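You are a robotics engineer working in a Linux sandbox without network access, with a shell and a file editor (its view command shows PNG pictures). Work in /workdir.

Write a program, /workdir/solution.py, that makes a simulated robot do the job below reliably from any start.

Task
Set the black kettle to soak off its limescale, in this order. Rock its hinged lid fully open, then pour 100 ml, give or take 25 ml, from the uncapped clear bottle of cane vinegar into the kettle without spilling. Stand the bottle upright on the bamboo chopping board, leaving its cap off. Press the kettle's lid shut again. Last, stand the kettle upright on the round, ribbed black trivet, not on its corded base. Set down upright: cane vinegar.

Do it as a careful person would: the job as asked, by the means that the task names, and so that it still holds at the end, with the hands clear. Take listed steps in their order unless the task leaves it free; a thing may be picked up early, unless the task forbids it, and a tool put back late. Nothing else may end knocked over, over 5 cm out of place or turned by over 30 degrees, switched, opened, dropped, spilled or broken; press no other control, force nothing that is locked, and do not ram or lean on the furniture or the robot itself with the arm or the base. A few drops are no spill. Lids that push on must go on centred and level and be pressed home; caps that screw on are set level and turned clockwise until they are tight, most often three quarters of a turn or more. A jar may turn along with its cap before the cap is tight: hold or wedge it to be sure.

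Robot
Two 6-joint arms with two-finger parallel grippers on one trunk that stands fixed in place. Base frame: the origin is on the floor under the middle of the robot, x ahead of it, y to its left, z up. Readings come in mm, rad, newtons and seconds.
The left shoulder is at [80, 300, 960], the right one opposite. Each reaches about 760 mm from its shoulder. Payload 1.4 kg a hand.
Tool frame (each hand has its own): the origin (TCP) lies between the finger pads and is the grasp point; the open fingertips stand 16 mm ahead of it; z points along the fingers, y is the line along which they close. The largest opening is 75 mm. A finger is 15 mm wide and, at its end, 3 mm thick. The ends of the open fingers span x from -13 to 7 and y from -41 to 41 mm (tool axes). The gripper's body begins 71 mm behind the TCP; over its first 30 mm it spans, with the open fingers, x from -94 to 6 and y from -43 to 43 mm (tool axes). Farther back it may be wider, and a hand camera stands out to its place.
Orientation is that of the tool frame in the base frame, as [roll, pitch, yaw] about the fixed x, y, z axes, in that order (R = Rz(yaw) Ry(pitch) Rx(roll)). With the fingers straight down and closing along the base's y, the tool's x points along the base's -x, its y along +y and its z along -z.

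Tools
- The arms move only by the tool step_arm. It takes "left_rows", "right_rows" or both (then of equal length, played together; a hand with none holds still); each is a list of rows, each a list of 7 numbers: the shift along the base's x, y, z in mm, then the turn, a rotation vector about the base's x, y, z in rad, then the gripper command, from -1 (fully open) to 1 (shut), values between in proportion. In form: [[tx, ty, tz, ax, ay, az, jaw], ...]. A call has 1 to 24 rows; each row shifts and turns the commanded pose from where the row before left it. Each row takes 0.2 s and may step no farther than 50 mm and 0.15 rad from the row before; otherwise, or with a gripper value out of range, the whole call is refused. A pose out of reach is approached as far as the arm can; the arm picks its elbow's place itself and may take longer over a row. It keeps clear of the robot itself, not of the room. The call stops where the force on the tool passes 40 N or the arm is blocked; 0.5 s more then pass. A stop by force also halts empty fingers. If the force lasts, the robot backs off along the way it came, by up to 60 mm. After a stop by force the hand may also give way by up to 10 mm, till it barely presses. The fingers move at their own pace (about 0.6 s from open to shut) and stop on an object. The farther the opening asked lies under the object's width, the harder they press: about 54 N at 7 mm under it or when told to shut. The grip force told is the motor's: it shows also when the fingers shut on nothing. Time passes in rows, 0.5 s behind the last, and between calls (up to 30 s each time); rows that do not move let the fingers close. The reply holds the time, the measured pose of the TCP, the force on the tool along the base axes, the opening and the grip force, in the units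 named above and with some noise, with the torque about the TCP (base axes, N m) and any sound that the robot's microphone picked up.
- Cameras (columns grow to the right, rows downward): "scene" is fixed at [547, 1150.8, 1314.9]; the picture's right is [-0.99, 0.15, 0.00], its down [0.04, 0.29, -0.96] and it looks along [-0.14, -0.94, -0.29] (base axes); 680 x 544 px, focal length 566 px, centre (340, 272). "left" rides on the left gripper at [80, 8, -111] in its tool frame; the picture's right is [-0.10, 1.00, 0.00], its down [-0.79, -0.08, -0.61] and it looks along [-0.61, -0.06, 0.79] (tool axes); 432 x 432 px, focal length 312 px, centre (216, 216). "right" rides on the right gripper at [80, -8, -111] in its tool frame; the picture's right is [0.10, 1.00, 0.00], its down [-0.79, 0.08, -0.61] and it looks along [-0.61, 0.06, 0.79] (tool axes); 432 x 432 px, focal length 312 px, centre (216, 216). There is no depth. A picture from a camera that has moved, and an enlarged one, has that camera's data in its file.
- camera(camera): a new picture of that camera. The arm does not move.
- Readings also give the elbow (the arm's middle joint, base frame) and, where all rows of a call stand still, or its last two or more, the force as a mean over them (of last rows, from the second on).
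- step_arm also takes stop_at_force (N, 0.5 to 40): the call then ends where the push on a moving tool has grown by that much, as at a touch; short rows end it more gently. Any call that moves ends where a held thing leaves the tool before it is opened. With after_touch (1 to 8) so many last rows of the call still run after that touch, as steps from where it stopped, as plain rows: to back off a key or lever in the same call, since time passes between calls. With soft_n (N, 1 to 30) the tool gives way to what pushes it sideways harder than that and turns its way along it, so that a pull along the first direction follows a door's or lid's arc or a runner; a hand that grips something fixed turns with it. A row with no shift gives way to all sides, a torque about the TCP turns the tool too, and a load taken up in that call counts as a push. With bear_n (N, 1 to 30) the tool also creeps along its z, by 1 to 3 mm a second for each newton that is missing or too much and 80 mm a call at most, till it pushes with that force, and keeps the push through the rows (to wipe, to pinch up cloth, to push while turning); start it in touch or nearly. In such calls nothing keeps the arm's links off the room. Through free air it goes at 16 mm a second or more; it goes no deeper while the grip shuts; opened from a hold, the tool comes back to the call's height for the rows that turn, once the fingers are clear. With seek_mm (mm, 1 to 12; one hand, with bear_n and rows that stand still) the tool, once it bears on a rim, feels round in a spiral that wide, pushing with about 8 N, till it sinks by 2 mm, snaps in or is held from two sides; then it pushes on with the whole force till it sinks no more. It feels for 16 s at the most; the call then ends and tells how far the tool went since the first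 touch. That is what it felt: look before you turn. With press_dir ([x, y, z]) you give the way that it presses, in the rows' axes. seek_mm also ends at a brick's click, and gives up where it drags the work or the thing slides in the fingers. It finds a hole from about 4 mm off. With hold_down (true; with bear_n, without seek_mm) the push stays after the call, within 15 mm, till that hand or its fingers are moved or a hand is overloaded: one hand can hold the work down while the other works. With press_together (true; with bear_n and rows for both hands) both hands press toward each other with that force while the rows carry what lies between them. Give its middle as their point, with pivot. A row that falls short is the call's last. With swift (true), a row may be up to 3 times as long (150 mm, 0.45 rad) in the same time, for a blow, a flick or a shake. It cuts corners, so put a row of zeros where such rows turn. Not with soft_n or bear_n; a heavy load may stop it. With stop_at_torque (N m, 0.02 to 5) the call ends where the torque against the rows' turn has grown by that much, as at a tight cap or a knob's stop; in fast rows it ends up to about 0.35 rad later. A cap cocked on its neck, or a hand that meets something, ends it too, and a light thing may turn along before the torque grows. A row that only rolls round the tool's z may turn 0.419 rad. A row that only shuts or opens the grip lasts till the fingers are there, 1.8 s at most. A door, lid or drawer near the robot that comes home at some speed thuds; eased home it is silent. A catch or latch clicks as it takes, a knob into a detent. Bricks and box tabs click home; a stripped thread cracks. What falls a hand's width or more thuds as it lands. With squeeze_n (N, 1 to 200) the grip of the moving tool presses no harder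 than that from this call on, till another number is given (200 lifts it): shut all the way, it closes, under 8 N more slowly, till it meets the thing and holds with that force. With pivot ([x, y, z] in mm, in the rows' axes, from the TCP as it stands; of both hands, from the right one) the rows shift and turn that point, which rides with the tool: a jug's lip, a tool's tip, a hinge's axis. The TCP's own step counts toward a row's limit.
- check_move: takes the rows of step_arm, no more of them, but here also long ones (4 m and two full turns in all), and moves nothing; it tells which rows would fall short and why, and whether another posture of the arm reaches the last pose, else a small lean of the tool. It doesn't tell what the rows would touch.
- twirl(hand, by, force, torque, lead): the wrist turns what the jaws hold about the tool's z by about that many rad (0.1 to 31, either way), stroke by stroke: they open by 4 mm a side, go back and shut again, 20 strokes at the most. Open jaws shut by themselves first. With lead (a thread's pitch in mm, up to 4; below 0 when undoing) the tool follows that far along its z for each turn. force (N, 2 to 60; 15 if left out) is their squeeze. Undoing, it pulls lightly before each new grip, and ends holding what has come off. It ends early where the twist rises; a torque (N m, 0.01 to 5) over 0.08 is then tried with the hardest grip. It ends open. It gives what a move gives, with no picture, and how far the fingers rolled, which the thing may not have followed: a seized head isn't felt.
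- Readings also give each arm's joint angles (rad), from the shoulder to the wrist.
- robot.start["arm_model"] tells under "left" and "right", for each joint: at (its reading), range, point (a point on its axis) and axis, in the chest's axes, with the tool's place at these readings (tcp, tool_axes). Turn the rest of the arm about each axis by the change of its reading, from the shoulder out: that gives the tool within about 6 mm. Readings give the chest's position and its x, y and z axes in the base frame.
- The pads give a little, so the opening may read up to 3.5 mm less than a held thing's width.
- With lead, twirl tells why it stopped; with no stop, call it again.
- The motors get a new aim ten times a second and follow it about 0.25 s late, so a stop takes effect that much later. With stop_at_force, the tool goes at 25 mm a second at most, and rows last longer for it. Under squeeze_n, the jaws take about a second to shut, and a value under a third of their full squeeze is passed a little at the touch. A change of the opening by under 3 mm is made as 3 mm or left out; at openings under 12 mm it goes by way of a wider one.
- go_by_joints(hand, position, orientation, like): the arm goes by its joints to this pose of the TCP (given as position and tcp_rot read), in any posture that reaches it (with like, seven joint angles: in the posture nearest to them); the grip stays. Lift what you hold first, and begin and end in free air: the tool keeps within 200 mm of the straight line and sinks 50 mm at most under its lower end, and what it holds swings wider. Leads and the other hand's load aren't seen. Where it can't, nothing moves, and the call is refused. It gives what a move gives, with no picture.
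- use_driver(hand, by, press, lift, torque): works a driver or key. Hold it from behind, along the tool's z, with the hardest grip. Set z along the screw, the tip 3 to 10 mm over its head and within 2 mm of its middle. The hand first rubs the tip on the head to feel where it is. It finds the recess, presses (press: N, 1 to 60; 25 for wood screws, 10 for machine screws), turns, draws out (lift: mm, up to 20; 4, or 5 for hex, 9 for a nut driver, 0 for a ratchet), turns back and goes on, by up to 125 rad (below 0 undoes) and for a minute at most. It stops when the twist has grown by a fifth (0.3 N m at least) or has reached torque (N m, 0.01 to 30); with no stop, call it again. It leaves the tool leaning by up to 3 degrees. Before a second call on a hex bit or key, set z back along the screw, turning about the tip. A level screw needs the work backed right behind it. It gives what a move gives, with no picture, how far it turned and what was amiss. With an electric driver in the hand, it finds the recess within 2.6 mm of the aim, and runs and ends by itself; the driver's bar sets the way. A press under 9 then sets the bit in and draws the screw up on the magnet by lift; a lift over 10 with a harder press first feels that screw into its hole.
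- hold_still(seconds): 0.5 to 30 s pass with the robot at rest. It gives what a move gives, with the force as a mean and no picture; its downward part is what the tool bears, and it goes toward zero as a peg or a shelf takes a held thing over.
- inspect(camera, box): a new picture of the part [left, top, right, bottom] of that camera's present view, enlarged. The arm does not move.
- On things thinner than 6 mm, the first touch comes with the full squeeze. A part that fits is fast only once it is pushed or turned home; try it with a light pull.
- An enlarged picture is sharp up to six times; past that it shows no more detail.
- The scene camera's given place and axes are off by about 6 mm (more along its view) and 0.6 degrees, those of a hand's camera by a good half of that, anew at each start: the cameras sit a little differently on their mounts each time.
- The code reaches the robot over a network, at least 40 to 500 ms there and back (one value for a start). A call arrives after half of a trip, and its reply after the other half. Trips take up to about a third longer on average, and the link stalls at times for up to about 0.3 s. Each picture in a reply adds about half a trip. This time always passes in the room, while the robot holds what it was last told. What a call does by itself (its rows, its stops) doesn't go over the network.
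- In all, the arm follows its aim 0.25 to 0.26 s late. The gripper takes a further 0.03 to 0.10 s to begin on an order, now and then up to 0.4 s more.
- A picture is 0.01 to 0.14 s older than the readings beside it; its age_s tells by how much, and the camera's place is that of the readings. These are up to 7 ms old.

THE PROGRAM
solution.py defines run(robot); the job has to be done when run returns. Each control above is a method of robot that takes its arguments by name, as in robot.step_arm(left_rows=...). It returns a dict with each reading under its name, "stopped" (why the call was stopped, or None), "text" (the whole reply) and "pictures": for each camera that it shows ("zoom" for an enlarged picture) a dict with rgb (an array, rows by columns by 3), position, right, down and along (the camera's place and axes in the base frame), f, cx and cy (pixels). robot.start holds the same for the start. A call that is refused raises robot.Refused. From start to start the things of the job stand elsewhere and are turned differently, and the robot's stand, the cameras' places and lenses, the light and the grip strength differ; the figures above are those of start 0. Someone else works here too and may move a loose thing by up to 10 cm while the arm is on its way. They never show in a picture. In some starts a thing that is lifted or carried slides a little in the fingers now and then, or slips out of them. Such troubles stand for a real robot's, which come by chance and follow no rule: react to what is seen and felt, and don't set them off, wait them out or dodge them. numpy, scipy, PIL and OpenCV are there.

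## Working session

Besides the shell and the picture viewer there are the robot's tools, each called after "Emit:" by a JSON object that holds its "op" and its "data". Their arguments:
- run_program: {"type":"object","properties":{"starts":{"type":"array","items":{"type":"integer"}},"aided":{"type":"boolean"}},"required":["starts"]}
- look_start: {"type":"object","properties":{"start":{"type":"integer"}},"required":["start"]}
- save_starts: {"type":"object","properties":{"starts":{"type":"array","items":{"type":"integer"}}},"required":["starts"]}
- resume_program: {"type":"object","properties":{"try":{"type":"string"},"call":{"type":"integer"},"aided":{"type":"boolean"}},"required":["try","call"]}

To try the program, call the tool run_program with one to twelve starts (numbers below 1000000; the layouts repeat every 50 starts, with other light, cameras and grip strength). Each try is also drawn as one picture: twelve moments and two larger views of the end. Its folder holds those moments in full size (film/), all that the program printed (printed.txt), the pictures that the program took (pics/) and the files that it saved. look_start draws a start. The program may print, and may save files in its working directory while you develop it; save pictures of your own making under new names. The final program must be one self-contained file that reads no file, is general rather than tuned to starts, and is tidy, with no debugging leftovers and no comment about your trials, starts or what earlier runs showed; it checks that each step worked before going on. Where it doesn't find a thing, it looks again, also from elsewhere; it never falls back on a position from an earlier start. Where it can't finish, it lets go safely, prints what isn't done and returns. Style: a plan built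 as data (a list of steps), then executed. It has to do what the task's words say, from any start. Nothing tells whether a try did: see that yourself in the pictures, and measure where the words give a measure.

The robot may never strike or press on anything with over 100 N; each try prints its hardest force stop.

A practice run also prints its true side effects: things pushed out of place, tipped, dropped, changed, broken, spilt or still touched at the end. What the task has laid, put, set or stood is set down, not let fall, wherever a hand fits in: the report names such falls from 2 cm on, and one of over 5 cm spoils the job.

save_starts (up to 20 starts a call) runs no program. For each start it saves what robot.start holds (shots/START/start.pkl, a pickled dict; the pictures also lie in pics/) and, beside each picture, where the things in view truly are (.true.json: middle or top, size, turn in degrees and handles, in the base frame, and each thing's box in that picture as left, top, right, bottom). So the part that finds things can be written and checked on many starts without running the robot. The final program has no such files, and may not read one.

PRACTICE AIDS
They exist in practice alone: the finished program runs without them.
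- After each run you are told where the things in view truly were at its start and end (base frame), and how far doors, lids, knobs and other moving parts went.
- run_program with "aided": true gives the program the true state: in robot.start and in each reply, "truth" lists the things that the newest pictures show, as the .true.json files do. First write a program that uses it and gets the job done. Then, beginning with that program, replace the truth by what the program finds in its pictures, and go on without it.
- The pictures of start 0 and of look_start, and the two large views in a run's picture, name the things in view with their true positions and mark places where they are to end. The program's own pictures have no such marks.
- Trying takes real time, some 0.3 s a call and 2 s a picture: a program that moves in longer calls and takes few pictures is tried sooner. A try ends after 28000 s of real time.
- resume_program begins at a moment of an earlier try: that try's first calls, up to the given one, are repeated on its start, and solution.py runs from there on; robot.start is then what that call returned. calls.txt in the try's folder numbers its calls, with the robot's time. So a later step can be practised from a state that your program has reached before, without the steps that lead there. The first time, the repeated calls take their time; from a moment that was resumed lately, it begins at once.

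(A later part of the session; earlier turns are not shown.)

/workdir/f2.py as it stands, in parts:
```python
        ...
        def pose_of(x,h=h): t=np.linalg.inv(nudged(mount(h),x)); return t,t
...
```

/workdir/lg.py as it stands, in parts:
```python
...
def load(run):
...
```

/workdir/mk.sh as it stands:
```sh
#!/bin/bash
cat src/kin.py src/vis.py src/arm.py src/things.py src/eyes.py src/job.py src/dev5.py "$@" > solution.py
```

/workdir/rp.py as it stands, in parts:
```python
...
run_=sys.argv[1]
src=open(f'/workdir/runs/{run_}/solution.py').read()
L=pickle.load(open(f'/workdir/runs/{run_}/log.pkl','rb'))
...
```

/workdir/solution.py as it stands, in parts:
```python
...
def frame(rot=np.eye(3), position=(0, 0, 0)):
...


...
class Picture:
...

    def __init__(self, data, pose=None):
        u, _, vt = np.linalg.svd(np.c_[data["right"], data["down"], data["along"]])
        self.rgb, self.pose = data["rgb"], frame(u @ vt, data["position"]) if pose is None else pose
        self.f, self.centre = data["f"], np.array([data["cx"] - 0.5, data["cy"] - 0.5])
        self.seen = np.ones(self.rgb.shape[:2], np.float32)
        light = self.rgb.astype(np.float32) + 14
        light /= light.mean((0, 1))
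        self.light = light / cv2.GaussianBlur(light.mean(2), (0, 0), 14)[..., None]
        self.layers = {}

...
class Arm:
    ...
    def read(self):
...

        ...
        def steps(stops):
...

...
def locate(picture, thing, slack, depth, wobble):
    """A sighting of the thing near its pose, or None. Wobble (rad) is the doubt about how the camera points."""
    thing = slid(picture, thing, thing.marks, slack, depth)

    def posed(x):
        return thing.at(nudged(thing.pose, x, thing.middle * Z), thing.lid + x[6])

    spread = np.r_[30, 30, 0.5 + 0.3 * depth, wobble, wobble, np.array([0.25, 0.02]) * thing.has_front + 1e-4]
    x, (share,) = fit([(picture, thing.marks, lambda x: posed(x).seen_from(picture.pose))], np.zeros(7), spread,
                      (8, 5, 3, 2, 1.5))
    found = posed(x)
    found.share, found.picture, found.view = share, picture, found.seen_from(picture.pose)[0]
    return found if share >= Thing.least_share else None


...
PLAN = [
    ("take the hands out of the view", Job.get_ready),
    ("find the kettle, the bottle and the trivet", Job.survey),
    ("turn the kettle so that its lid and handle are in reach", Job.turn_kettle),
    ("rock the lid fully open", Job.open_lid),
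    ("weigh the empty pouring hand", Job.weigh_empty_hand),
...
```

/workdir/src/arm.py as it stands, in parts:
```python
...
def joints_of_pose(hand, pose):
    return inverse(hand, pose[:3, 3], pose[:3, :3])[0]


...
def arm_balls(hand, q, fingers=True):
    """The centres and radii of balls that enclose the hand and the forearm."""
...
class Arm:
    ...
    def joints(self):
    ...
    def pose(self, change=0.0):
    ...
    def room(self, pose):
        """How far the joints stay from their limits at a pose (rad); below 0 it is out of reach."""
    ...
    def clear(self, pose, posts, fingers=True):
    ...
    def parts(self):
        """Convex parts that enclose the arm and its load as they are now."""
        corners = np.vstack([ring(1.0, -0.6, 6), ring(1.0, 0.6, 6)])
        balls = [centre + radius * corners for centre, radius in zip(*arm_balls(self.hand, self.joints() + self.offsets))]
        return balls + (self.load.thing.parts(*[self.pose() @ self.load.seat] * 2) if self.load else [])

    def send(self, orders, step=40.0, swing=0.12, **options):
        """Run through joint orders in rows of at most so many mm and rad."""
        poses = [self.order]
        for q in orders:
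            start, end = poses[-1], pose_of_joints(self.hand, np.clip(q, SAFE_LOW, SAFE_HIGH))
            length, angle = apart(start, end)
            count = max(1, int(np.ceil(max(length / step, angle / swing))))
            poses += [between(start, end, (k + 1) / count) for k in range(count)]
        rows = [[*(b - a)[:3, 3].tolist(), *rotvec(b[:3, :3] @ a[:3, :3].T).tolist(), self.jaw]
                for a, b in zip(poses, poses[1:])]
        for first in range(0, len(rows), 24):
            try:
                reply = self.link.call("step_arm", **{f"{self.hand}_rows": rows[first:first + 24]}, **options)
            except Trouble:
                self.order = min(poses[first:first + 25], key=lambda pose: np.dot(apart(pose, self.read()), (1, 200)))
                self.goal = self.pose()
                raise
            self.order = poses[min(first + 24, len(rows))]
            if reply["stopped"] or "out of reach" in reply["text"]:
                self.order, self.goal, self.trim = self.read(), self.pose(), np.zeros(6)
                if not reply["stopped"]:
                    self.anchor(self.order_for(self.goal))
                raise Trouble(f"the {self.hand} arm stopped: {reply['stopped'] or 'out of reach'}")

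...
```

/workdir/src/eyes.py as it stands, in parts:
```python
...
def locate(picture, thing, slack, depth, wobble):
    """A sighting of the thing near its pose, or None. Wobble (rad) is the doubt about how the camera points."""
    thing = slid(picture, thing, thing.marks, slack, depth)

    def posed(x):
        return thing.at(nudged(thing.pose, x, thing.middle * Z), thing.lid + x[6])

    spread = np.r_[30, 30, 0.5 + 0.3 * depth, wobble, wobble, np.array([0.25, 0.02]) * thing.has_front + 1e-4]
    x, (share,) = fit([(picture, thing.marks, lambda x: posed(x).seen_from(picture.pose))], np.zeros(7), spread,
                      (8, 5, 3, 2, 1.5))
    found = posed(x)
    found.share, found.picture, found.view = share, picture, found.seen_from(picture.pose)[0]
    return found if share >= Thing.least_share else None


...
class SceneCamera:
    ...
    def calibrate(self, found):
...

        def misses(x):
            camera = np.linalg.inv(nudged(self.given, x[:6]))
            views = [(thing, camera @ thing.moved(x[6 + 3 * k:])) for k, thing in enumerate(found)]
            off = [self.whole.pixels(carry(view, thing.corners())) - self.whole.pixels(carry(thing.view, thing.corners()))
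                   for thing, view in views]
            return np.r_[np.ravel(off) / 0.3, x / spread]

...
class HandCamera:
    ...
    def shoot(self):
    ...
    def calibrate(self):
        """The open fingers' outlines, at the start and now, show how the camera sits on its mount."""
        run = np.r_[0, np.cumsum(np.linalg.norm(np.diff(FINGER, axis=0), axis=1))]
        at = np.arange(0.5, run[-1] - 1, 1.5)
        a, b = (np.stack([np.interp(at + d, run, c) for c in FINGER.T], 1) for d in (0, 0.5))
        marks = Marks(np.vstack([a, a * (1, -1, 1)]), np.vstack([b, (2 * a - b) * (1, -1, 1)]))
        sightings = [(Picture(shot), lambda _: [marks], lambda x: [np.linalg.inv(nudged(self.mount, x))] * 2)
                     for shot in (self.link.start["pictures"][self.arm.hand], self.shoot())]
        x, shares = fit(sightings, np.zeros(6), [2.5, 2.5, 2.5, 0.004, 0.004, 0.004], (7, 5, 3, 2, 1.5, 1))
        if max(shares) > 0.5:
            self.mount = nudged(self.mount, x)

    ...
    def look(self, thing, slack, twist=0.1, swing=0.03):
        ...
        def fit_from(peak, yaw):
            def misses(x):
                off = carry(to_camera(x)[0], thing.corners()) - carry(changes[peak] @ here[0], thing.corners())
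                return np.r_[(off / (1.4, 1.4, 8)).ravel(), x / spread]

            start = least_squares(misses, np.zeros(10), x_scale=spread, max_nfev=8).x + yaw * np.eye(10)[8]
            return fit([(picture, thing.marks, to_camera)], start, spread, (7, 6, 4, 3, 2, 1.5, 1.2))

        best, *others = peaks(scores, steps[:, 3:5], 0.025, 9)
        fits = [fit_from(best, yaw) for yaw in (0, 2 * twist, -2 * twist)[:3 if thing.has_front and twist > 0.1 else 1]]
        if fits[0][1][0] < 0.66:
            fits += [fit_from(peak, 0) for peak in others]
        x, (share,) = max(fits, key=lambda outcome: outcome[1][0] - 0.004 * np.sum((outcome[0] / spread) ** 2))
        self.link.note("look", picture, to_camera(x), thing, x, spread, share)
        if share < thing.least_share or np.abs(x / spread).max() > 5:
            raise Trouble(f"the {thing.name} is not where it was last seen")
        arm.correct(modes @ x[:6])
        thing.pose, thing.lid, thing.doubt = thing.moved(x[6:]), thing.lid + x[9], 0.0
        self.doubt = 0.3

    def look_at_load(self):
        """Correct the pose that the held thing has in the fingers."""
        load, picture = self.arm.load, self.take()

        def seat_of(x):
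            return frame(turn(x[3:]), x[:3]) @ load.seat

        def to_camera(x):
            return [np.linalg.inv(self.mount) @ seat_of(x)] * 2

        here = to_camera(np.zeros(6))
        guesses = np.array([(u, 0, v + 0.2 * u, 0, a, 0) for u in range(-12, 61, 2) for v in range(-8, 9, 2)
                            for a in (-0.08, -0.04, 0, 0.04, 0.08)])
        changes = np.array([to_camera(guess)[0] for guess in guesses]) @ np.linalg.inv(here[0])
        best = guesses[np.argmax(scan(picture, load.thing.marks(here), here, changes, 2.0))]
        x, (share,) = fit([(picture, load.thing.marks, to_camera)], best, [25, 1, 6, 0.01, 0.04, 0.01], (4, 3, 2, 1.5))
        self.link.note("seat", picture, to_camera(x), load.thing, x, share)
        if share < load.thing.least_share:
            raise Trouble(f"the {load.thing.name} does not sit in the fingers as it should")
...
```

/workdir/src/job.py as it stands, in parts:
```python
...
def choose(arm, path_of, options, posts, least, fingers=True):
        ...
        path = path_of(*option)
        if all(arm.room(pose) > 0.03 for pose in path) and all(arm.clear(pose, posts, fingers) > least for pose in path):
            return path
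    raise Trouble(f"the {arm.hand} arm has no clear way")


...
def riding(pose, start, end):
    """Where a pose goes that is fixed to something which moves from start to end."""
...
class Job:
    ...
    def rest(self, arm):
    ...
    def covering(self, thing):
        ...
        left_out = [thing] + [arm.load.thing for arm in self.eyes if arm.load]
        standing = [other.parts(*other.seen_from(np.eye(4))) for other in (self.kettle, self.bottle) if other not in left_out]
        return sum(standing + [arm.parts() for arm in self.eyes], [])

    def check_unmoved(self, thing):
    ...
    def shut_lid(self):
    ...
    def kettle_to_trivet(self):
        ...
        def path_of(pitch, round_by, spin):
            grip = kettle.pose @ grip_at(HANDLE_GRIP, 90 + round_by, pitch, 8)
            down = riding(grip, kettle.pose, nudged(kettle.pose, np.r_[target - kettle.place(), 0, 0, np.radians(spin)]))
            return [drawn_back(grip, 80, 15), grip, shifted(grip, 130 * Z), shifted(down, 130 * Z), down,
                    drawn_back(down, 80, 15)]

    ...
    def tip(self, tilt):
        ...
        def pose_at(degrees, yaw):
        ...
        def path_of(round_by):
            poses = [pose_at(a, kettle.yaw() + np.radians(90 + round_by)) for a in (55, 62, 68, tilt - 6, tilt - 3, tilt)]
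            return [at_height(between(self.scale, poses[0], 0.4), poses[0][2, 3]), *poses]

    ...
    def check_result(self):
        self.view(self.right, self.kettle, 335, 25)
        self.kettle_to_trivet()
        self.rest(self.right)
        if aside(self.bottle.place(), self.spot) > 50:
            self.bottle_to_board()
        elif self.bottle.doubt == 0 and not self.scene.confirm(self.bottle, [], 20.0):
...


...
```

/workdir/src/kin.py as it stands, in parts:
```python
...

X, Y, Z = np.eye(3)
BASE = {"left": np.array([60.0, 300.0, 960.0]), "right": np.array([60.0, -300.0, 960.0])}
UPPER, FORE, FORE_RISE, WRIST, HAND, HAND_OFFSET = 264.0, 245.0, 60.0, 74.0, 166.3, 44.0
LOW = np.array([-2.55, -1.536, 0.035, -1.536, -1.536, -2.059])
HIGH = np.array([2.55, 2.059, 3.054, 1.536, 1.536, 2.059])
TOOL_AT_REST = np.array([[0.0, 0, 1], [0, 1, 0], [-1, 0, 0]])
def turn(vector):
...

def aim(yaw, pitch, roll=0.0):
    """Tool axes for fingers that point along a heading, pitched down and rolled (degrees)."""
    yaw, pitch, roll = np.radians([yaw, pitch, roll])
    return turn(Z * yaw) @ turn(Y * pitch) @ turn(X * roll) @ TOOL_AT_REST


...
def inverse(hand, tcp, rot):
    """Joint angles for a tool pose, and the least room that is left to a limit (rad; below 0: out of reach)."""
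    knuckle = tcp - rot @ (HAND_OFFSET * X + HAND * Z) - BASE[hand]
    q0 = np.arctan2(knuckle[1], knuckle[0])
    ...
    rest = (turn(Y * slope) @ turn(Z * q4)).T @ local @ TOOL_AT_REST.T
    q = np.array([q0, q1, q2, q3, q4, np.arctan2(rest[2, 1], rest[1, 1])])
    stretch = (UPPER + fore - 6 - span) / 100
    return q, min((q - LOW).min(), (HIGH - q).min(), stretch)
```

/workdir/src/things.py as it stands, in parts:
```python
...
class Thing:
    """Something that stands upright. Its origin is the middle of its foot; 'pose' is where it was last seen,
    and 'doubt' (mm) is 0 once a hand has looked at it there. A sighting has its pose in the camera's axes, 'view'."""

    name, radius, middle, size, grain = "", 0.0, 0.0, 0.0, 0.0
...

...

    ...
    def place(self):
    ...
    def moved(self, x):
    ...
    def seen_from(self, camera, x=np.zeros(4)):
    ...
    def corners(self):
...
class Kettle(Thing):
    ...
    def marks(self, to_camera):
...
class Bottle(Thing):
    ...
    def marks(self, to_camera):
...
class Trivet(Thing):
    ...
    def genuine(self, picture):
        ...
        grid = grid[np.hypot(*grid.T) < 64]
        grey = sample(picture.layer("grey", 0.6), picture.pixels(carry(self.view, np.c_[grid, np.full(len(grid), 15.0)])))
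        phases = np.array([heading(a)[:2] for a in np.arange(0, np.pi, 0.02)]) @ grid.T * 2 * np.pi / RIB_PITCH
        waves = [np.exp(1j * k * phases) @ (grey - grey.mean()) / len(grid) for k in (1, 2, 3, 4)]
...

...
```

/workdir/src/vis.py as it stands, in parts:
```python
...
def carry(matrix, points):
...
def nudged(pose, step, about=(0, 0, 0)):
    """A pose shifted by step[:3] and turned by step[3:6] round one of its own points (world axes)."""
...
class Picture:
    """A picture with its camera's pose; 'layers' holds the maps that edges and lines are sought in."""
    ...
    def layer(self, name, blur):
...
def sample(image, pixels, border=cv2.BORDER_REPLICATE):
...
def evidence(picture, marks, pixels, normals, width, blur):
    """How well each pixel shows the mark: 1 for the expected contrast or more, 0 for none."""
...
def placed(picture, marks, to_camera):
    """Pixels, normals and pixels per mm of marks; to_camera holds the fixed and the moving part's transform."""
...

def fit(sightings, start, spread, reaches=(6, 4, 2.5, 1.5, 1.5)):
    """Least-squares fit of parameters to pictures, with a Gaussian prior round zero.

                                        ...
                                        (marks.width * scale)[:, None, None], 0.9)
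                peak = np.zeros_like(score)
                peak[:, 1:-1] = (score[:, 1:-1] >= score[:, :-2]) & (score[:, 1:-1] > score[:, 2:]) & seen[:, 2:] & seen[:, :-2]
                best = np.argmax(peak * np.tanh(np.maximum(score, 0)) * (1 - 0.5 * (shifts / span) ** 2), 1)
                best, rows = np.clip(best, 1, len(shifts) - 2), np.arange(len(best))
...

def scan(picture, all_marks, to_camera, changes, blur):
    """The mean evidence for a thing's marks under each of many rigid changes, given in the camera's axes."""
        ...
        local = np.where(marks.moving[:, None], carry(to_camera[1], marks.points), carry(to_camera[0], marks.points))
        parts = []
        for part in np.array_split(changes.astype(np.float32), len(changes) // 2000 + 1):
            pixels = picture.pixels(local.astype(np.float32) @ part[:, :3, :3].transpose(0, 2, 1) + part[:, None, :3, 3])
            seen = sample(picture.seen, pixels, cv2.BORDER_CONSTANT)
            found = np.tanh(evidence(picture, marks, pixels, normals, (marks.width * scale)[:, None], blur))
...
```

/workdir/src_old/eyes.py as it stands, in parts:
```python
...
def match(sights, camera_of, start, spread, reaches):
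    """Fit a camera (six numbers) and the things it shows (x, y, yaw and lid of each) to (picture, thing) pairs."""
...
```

```bash
cd /workdir && cat > build.py <<'E'
import re,ast,builtins
head='''"""Descale a kettle: open its lid, pour 100 ml of vinegar in, stand the bottle on the chopping board, shut the lid
and stand the kettle on the trivet.

The things are found by fitting their outlines to the pictures: first anywhere on the counter with the scene camera,
then closely with a hand's camera, which also shows how far the soft arm's readings are off. The dose is measured by
weighing the bottle in the hand before and after each go. PLAN, at the end, lists the steps.
Lengths are in mm; poses are 4 x 4 matrices in the robot's base frame.
"""

'''
s=head+''.join(open(f'src/{n}.py').read() for n in 'kin vis arm things eyes job'.split())
s=re.sub(r'(?m)^ *(self|job)\.link\.note\(.*\n','',s)
assert s.count('found.share, found.picture, found.view = share, picture, ')==1
s=s.replace('found.share, found.picture, found.view = share, picture, ','found.share, found.view = share, ')
assert 'note' not in s
open('solution.py','w').write(s)
for i,l in enumerate(s.split('\n'),1):
    if len(l)>120 or l!=l.rstrip(): print('long',i,len(l),l.strip()[:70])
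t=ast.parse(s)
loads={n.id for n in ast.walk(t) if isinstance(n,ast.Name) and isinstance(n.ctx,ast.Load)}|{n.attr for n in ast.walk(t) if isinstance(n,ast.Attribute) and isinstance(n.ctx,ast.Load)}
for n in ast.walk(t):
    if isinstance(n,(ast.FunctionDef,ast.ClassDef)) and n.name not in loads and n.name not in('run','__init__'): print('unused def',n.name)
    if isinstance(n,ast.Name) and isinstance(n.ctx,ast.Store) and n.id not in loads and n.id!='_': print('unused name',n.id)
    if isinstance(n,ast.Attribute) and isinstance(n.ctx,ast.Store) and n.attr not in loads: print('unused attr',n.attr)
    if isinstance(n,ast.FunctionDef):
        l={m.id for m in ast.walk(n) if isinstance(m,ast.Name) and isinstance(m.ctx,ast.Load)}
        for v in {m.id for m in ast.walk(n) if isinstance(m,ast.Name) and isinstance(m.ctx,ast.Store)}|{a.arg for a in n.args.args}:
            if v not in l and v not in('_','self'): print('unused local',n.name,v)
print(len(s.split('\n')),'lines')
E
python3 build.py; grep -n "aim(" solution.py | grep -v "def aim" | cut -c1-140 | head -20
```

```text
long 248 128 peak[:, 1:-1] = (score[:, 1:-1] >= score[:, :-2]) & (score[:, 1:-1] > 
long 290 121 pixels = picture.pixels(local.astype(np.float32) @ part[:, :3, :3].tra
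long 443 122 balls = [centre + radius * corners for centre, radius in zip(*arm_ball
long 692 122 grey = sample(picture.layer("grey", 0.6), picture.pixels(carry(self.vi
long 867 122 off = [self.whole.pixels(carry(view, thing.corners())) - self.whole.pi
long 999 121 if all(arm.room(pose) > 0.03 for pose in path) and all(arm.clear(pose,
long 1095 126 standing = [other.parts(*other.seen_from(np.eye(4))) for other in (sel
long 1311 121 down = riding(grip, kettle.pose, nudged(kettle.pose, np.r_[target - ke
long 1473 122 poses = [pose_at(a, kettle.yaw() + np.radians(90 + round_by)) for a in
unused local genuine picture
1569 lines
977:REST = {"left": frame(aim(70, 46), (125, 478, 1200)), "right": frame(aim(0, 46), (250, -300, 1200))}
978:LOOKOUTS = {"left": [frame(aim(-30, 60), (265, 182, 1190)), frame(aim(5, 60), (295, 320, 1190))],
979:            "right": [frame(aim(20, 60), (282, -219, 1190))]}
1005:    rot = aim(yaw, pitch)
1060:            arm.travel(frame(aim(0, 46), (250, BASE[arm.hand][1], 1200)), self.posts(0))
1111:            eye = target - (distance + farther) * aim(yaw, down)[:, 2]
1112:            return [frame(aim(yaw, down + 38), eye) @ frame(position=-self.eyes[arm].mount[:3, 3])]
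```

```bash
cd /workdir && cp -r src src_bak_2100 && python3 - <<'E'
def edit(p,*pairs):
    s=open(p).read()
    for a,b in pairs:
        assert s.count(a)==1,(p,s.count(a),a)
        s=s.replace(a,b)
    open(p,'w').write(s)
edit('src/kin.py',
('X, Y, Z = np.eye(3)\n','\n# ---------------------------------------------------------------- geometry and the arms\' build\n\nX, Y, Z = np.eye(3)\n'),
('''def aim(yaw, pitch, roll=0.0):
    """Tool axes for fingers that point along a heading, pitched down and rolled (degrees)."""
    yaw, pitch, roll = np.radians([yaw, pitch, roll])
    return turn(Z * yaw) @ turn(Y * pitch) @ turn(X * roll) @ TOOL_AT_REST
''','''def aim(yaw, pitch):
    """Tool axes for fingers that point along a heading and are pitched down (degrees)."""
    return turn(Z * np.radians(yaw)) @ turn(Y * np.radians(pitch)) @ TOOL_AT_REST
'''),
('''    """Joint angles for a tool pose, and the least room that is left to a limit (rad; below 0: out of reach)."""
''','''    """Joint angles for a tool's position and axes."""
'''),
('''    q = np.array([q0, q1, q2, q3, q4, np.arctan2(rest[2, 1], rest[1, 1])])
    stretch = (UPPER + fore - 6 - span) / 100
    return q, min((q - LOW).min(), (HIGH - q).min(), stretch)''','''    return np.array([q0, q1, q2, q3, q4, np.arctan2(rest[2, 1], rest[1, 1])])'''))
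edit('src/arm.py',
('inverse(hand, pose[:3, 3], pose[:3, :3])[0]','inverse(hand, pose[:3, 3], pose[:3, :3])'),
('''        balls = [centre + radius * corners for centre, radius in zip(*arm_balls(self.hand, self.joints() + self.offsets))]
''','''        centres, radii = arm_balls(self.hand, self.joints() + self.offsets)
        balls = [centre + radius * corners for centre, radius in zip(centres, radii)]
'''),
('''        self.order = pose

    def grip(self, jaw, **options):
''','''        self.order = pose

    def grip(self, jaw, **options):
        """Open or shut the fingers; returns their gap."""
'''))
edit('src/vis.py',
('''                peak = np.zeros_like(score)
                peak[:, 1:-1] = (score[:, 1:-1] >= score[:, :-2]) & (score[:, 1:-1] > score[:, 2:]) & seen[:, 2:] & seen[:, :-2]
''','''                peak, inner = np.zeros_like(score), score[:, 1:-1]
                peak[:, 1:-1] = (inner >= score[:, :-2]) & (inner > score[:, 2:]) & seen[:, 2:] & seen[:, :-2]
'''),
('''        parts = []
        for part in np.array_split(changes.astype(np.float32), len(changes) // 2000 + 1):
            pixels = picture.pixels(local.astype(np.float32) @ part[:, :3, :3].transpose(0, 2, 1) + part[:, None, :3, 3])
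''','''        local, parts = local.astype(np.float32), []
        for part in np.array_split(changes.astype(np.float32), len(changes) // 2000 + 1):
            pixels = picture.pixels(local @ part[:, :3, :3].transpose(0, 2, 1) + part[:, None, :3, 3])
'''))
# fit(): split the matching into a function of its own
s=open('src/vis.py').read()
a=s.index('def fit(sightings'); b=s.index('def scan(')
s=s[:a]+'''class Match:
    """Where a picture shows some marks, sought across each of them within a reach (mm) of where they should be."""

    def __init__(self, picture, marks, to_camera, reach):
        pixels, normals, scale = placed(picture, marks, to_camera)
        span = max(2.0, reach * np.median(scale))
        shifts = np.linspace(-span, span, 2 * int(np.ceil(span * 2)) + 1)
        probes = pixels[:, None] + shifts[:, None] * normals[:, None]
        seen = sample(picture.seen, probes, cv2.BORDER_CONSTANT) > 0.99
        score = seen * evidence(picture, marks, probes, normals[:, None], (marks.width * scale)[:, None, None], 0.9)
        peak, inner = np.zeros_like(score), score[:, 1:-1]
        peak[:, 1:-1] = (inner >= score[:, :-2]) & (inner > score[:, 2:]) & seen[:, 2:] & seen[:, :-2]
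        best = np.argmax(peak * np.tanh(np.maximum(score, 0)) * (1 - 0.5 * (shifts / span) ** 2), 1)
        best, rows = np.clip(best, 1, len(shifts) - 2), np.arange(len(best))
        a, b, c = (score[rows, best + d] for d in (-1, 0, 1))
        offset = shifts[best] + (shifts[1] - shifts[0]) * np.clip(0.5 * (a - c) / (a - 2 * b + c - 1e-9), -1, 1)
        self.picture, self.marks, self.normals = picture, marks, normals
        self.pixels = pixels + offset[:, None] * normals
        self.weight = peak[rows, best] * np.clip(b, 0, 1) * (b > 0.25)
        self.span, self.noise = np.full(len(best), span), np.hypot(0.6, 0.6 * scale)
        self.tried = seen[:, len(shifts) // 2].sum()
        self.hits = ((self.weight > 0) & (np.abs(offset) < np.maximum(1.2, 1.3 * scale))).sum()

    def misses(self, to_camera):
        return ((placed(self.picture, self.marks, to_camera)[0] - self.pixels) * self.normals).sum(1)


def fit(pictures, marks_of, pose_of, start, spread, reaches):
    """Robust least-squares fit of parameters to pictures, with a Gaussian prior round zero.

    pose_of(x) gives a thing's transforms to the camera, and marks_of(transforms) its marks. In each round the marks
    are sought within the next of the reaches (mm). Returns the parameters and the best picture's share of hits.
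    """
    x, spread = np.array(start, float), np.asarray(spread, float)
    for reach in reaches:
        here = pose_of(x)
        all_marks = [marks for marks in marks_of(here) if len(marks.points)]
        if not all_marks:
            return x, 0.0
        by_picture = [[Match(picture, marks, here, reach) for marks in all_marks] for picture in pictures]
        matches = sum(by_picture, [])

        def misses(to_camera):
            return np.concatenate([match.misses(to_camera) for match in matches])

        weight, noise, span = np.hstack([(match.weight, match.noise, match.span) for match in matches])
        miss, step = misses(here), np.zeros(len(x))
        slopes = np.stack([(misses(pose_of(x + 0.01 * d)) - miss) * 100 for d in np.diag(spread)], 1)
        for width in (1.0, 0.6, 0.4, 0.3):
            w = weight / noise ** 2 / (1 + ((miss + slopes @ step) / np.maximum(width * span, 0.6)) ** 2) ** 2
            normal = slopes.T @ (slopes * w[:, None]) + np.eye(len(x))
            step = -np.linalg.solve(normal, slopes.T @ (w * miss) + x / spread)
        x = x + step * spread
    return x, max(sum(m.hits for m in found) / max(sum(m.tried for m in found), 25) for found in by_picture)


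'''+s[b:]
open('src/vis.py','w').write(s)
edit('src/eyes.py',
('''    x, (share,) = fit([(picture, thing.marks, lambda x: posed(x).seen_from(picture.pose))], np.zeros(7), spread,
                      (8, 5, 3, 2, 1.5))
''','''    x, share = fit([picture], thing.marks, lambda x: posed(x).seen_from(picture.pose), np.zeros(7), spread,
                   (8, 5, 3, 2, 1.5))
'''),
('''        sightings = [(Picture(shot), lambda _: [marks], lambda x: [np.linalg.inv(nudged(self.mount, x))] * 2)
                     for shot in (self.link.start["pictures"][self.arm.hand], self.shoot())]
        x, shares = fit(sightings, np.zeros(6), [2.5, 2.5, 2.5, 0.004, 0.004, 0.004], (7, 5, 3, 2, 1.5, 1))
        if max(shares) > 0.5:
''','''        pictures = [Picture(self.link.start["pictures"][self.arm.hand]), Picture(self.shoot())]
        x, share = fit(pictures, lambda _: [marks], lambda x: [np.linalg.inv(nudged(self.mount, x))] * 2, np.zeros(6),
                       [2.5, 2.5, 2.5, 0.004, 0.004, 0.004], (7, 5, 3, 2, 1.5, 1))
        if share > 0.5:
'''),
('fit([(picture, thing.marks, to_camera)], start,','fit([picture], thing.marks, to_camera, start,'),
('''        if fits[0][1][0] < 0.66:''','''        if fits[0][1] < 0.66:'''),
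('x, (share,) = max(fits, key=lambda outcome: outcome[1][0] - 0.004','x, share = max(fits, key=lambda outcome: outcome[1] - 0.004'),
('x, (share,) = fit([(picture, load.thing.marks, to_camera)], best,','x, share = fit([picture], load.thing.marks, to_camera, best,'),
('''            views = [(thing, camera @ thing.moved(x[6 + 3 * k:])) for k, thing in enumerate(found)]
            off = [self.whole.pixels(carry(view, thing.corners())) - self.whole.pixels(carry(thing.view, thing.corners()))
                   for thing, view in views]
''','''            off = [pixels(thing, camera @ thing.moved(x[6 + 3 * k:])) - pixels(thing, thing.view)
                   for k, thing in enumerate(found)]
'''),
('''        def misses(x):
            camera = np''','''        def pixels(thing, view):
            return self.whole.pixels(carry(view, thing.corners()))

        def misses(x):
            camera = np'''))
edit('src/things.py',
('''        grey = sample(picture.layer("grey", 0.6), picture.pixels(carry(self.view, np.c_[grid, np.full(len(grid), 15.0)])))
''','''        top = carry(self.view, np.c_[grid, np.full(len(grid), 15.0)])
        grey = sample(picture.layer("grey", 0.6), picture.pixels(top))
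'''),
('''    and 'doubt' (mm) is 0 once a hand has looked at it there. A sighting has its pose in the camera's axes, 'view'."""
''','''    and 'doubt' (mm) is 0 once a hand has looked at it there. A sighting has its pose in the camera's axes, 'view',
    and the 'share' of its marks that were found. 'taper' (mm) is how far the fingers' gap may change in one grip."""
'''))
edit('src/job.py',
('''        if all(arm.room(pose) > 0.03 for pose in path) and all(arm.clear(pose, posts, fingers) > least for pose in path):
''','''        if all(arm.room(pose) > 0.03 and arm.clear(pose, posts, fingers) > least for pose in path):
'''),
('''        standing = [other.parts(*other.seen_from(np.eye(4))) for other in (self.kettle, self.bottle) if other not in left_out]
        return sum(standing + [arm.parts() for arm in self.eyes], [])
''','''        others = [other for other in (self.kettle, self.bottle) if other not in left_out]
        parts = [other.parts(*other.seen_from(np.eye(4))) for other in others] + [arm.parts() for arm in self.eyes]
        return sum(parts, [])
'''),
('''            down = riding(grip, kettle.pose, nudged(kettle.pose, np.r_[target - kettle.place(), 0, 0, np.radians(spin)]))
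''','''            stood = nudged(kettle.pose, np.r_[target - kettle.place(), 0, 0, np.radians(spin)])
            down = riding(grip, kettle.pose, stood)
'''),
('''            poses = [pose_at(a, kettle.yaw() + np.radians(90 + round_by)) for a in (55, 62, 68, tilt - 6, tilt - 3, tilt)]
''','''            yaw = kettle.yaw() + np.radians(90 + round_by)
            poses = [pose_at(degrees, yaw) for degrees in (55, 62, 68, tilt - 6, tilt - 3, tilt)]
'''),
('''        self.view(self.right, self.kettle, 335, 25)
        self.kettle_to_trivet()
''','''        self.view(self.right, self.kettle, 335, 25)
        if self.kettle.lid > 0.2:
            self.shut_lid()
        self.kettle_to_trivet()
'''))
E
python3 build.py; cat rp.py; cat hook*.py 2>/dev/null | head -20
```

```text
unused local genuine picture
1579 lines
# offline replay of a logged run with that run's own source: rp.py RUN [hook.py]
import sys,pickle,cv2,numpy as np,os
run_=sys.argv[1]
src=open(f'/workdir/runs/{run_}/solution.py').read()
L=pickle.load(open(f'/workdir/runs/{run_}/log.pkl','rb'))
def dec(r):
    r=dict(r); r['pictures']={c:{k:(cv2.imdecode(v,1) if k=='rgb' else v) for k,v in p.items()} for c,p in r['pictures'].items()}; return r
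class Done(BaseException): pass
class Fake:
    class Refused(Exception): pass
    def __init__(s): s.start=dec(L[0][2]); s.i=0
    def __getattr__(s,name):
        def f(**kw):
            if s.i+1>=len(L): raise Done()
            if L[s.i+1][0]!=name:
                if name=='hold_still': raise Fake.Refused('broke')
                print('mismatch',s.i+1,name,L[s.i+1][0]); raise Done()
            s.i+=1; return dec(L[s.i][2])
        return f
os.makedirs('/tmp/rp',exist_ok=True); hook=open(sys.argv[2]).read() if len(sys.argv)>2 else ''; os.chdir('/tmp/rp')
G={'__name__':'sol','Done':Done}; exec(src,G); G['DevLink'].save=lambda s:None; exec(hook,G)
try: G['run'](Fake())
except Done: pass
```

```bash
cd /workdir && ./mk.sh && cp solution.py /tmp/newdev.py && python3 build.py >/dev/null && cat > rp2.py <<'E'
import sys
t=open('/workdir/rp.py').read().replace("src=open(f'/workdir/runs/{run_}/solution.py').read()","src=open('/tmp/newdev.py').read()")
t=t.replace("s.i+=1; return dec","s.i+=1; cmp(s.i,kw,L[s.i][1]); return dec")
worst=[0,0]
def cmp(i,a,b):
    import numpy as np
    for k in a:
        if isinstance(a[k],list):
            d=np.abs(np.array(a[k])-np.array(b[k])).max() if np.shape(a[k])==np.shape(b[k]) else 999
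            if d>worst[0]: worst[:]=[d,i]
    worst.append(i)
exec(t); print('worst',worst[:2],'last',worst[-1],'of',len(L)-1)
E
for s in 20 23; do python3 rp2.py 043_start$s | tail -3; done
```

```text
Poured 99 ml by weight
worst [0, 0] last 278 of 278
Poured 92 ml by weight
mismatch 219 step_arm inspect
worst [0, 0] last 218 of 282
```

```bash
cd /workdir && python3 build.py && python3 -c "import solution" && cp solution.py final_v1.py && head -32 solution.py && grep -n -i -E "truth|trial|start [0-9]|debug|pickle|open\(" solution.py
```

```text
unused local genuine picture
1579 lines
"""Descale a kettle: open its lid, pour 100 ml of vinegar in, stand the bottle on the chopping board, shut the lid
and stand the kettle on the trivet.

The things are found by fitting their outlines to the pictures: first anywhere on the counter with the scene camera,
then closely with a hand's camera, which also shows how far the soft arm's readings are off. The dose is measured by
weighing the bottle in the hand before and after each go. PLAN, at the end, lists the steps.
Lengths are in mm; poses are 4 x 4 matrices in the robot's base frame.
"""

import contextlib
import copy
import itertools
from dataclasses import dataclass

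import cv2
import numpy as np
from scipy.optimize import least_squares
from scipy.spatial.transform import Rotation


# ---------------------------------------------------------------- geometry and the arms' build

X, Y, Z = np.eye(3)
BASE = {"left": np.array([60.0, 300.0, 960.0]), "right": np.array([60.0, -300.0, 960.0])}
UPPER, FORE, FORE_RISE, WRIST, HAND, HAND_OFFSET = 264.0, 245.0, 60.0, 74.0, 166.3, 44.0
LOW = np.array([-2.55, -1.536, 0.035, -1.536, -1.536, -2.059])
HIGH = np.array([2.55, 2.059, 3.054, 1.536, 1.536, 2.059])
TOOL_AT_REST = np.array([[0.0, 0, 1], [0, 1, 0], [-1, 0, 0]])


def turn(vector):
    return cv2.Rodrigues(np.asarray(vector, float))[0]
```

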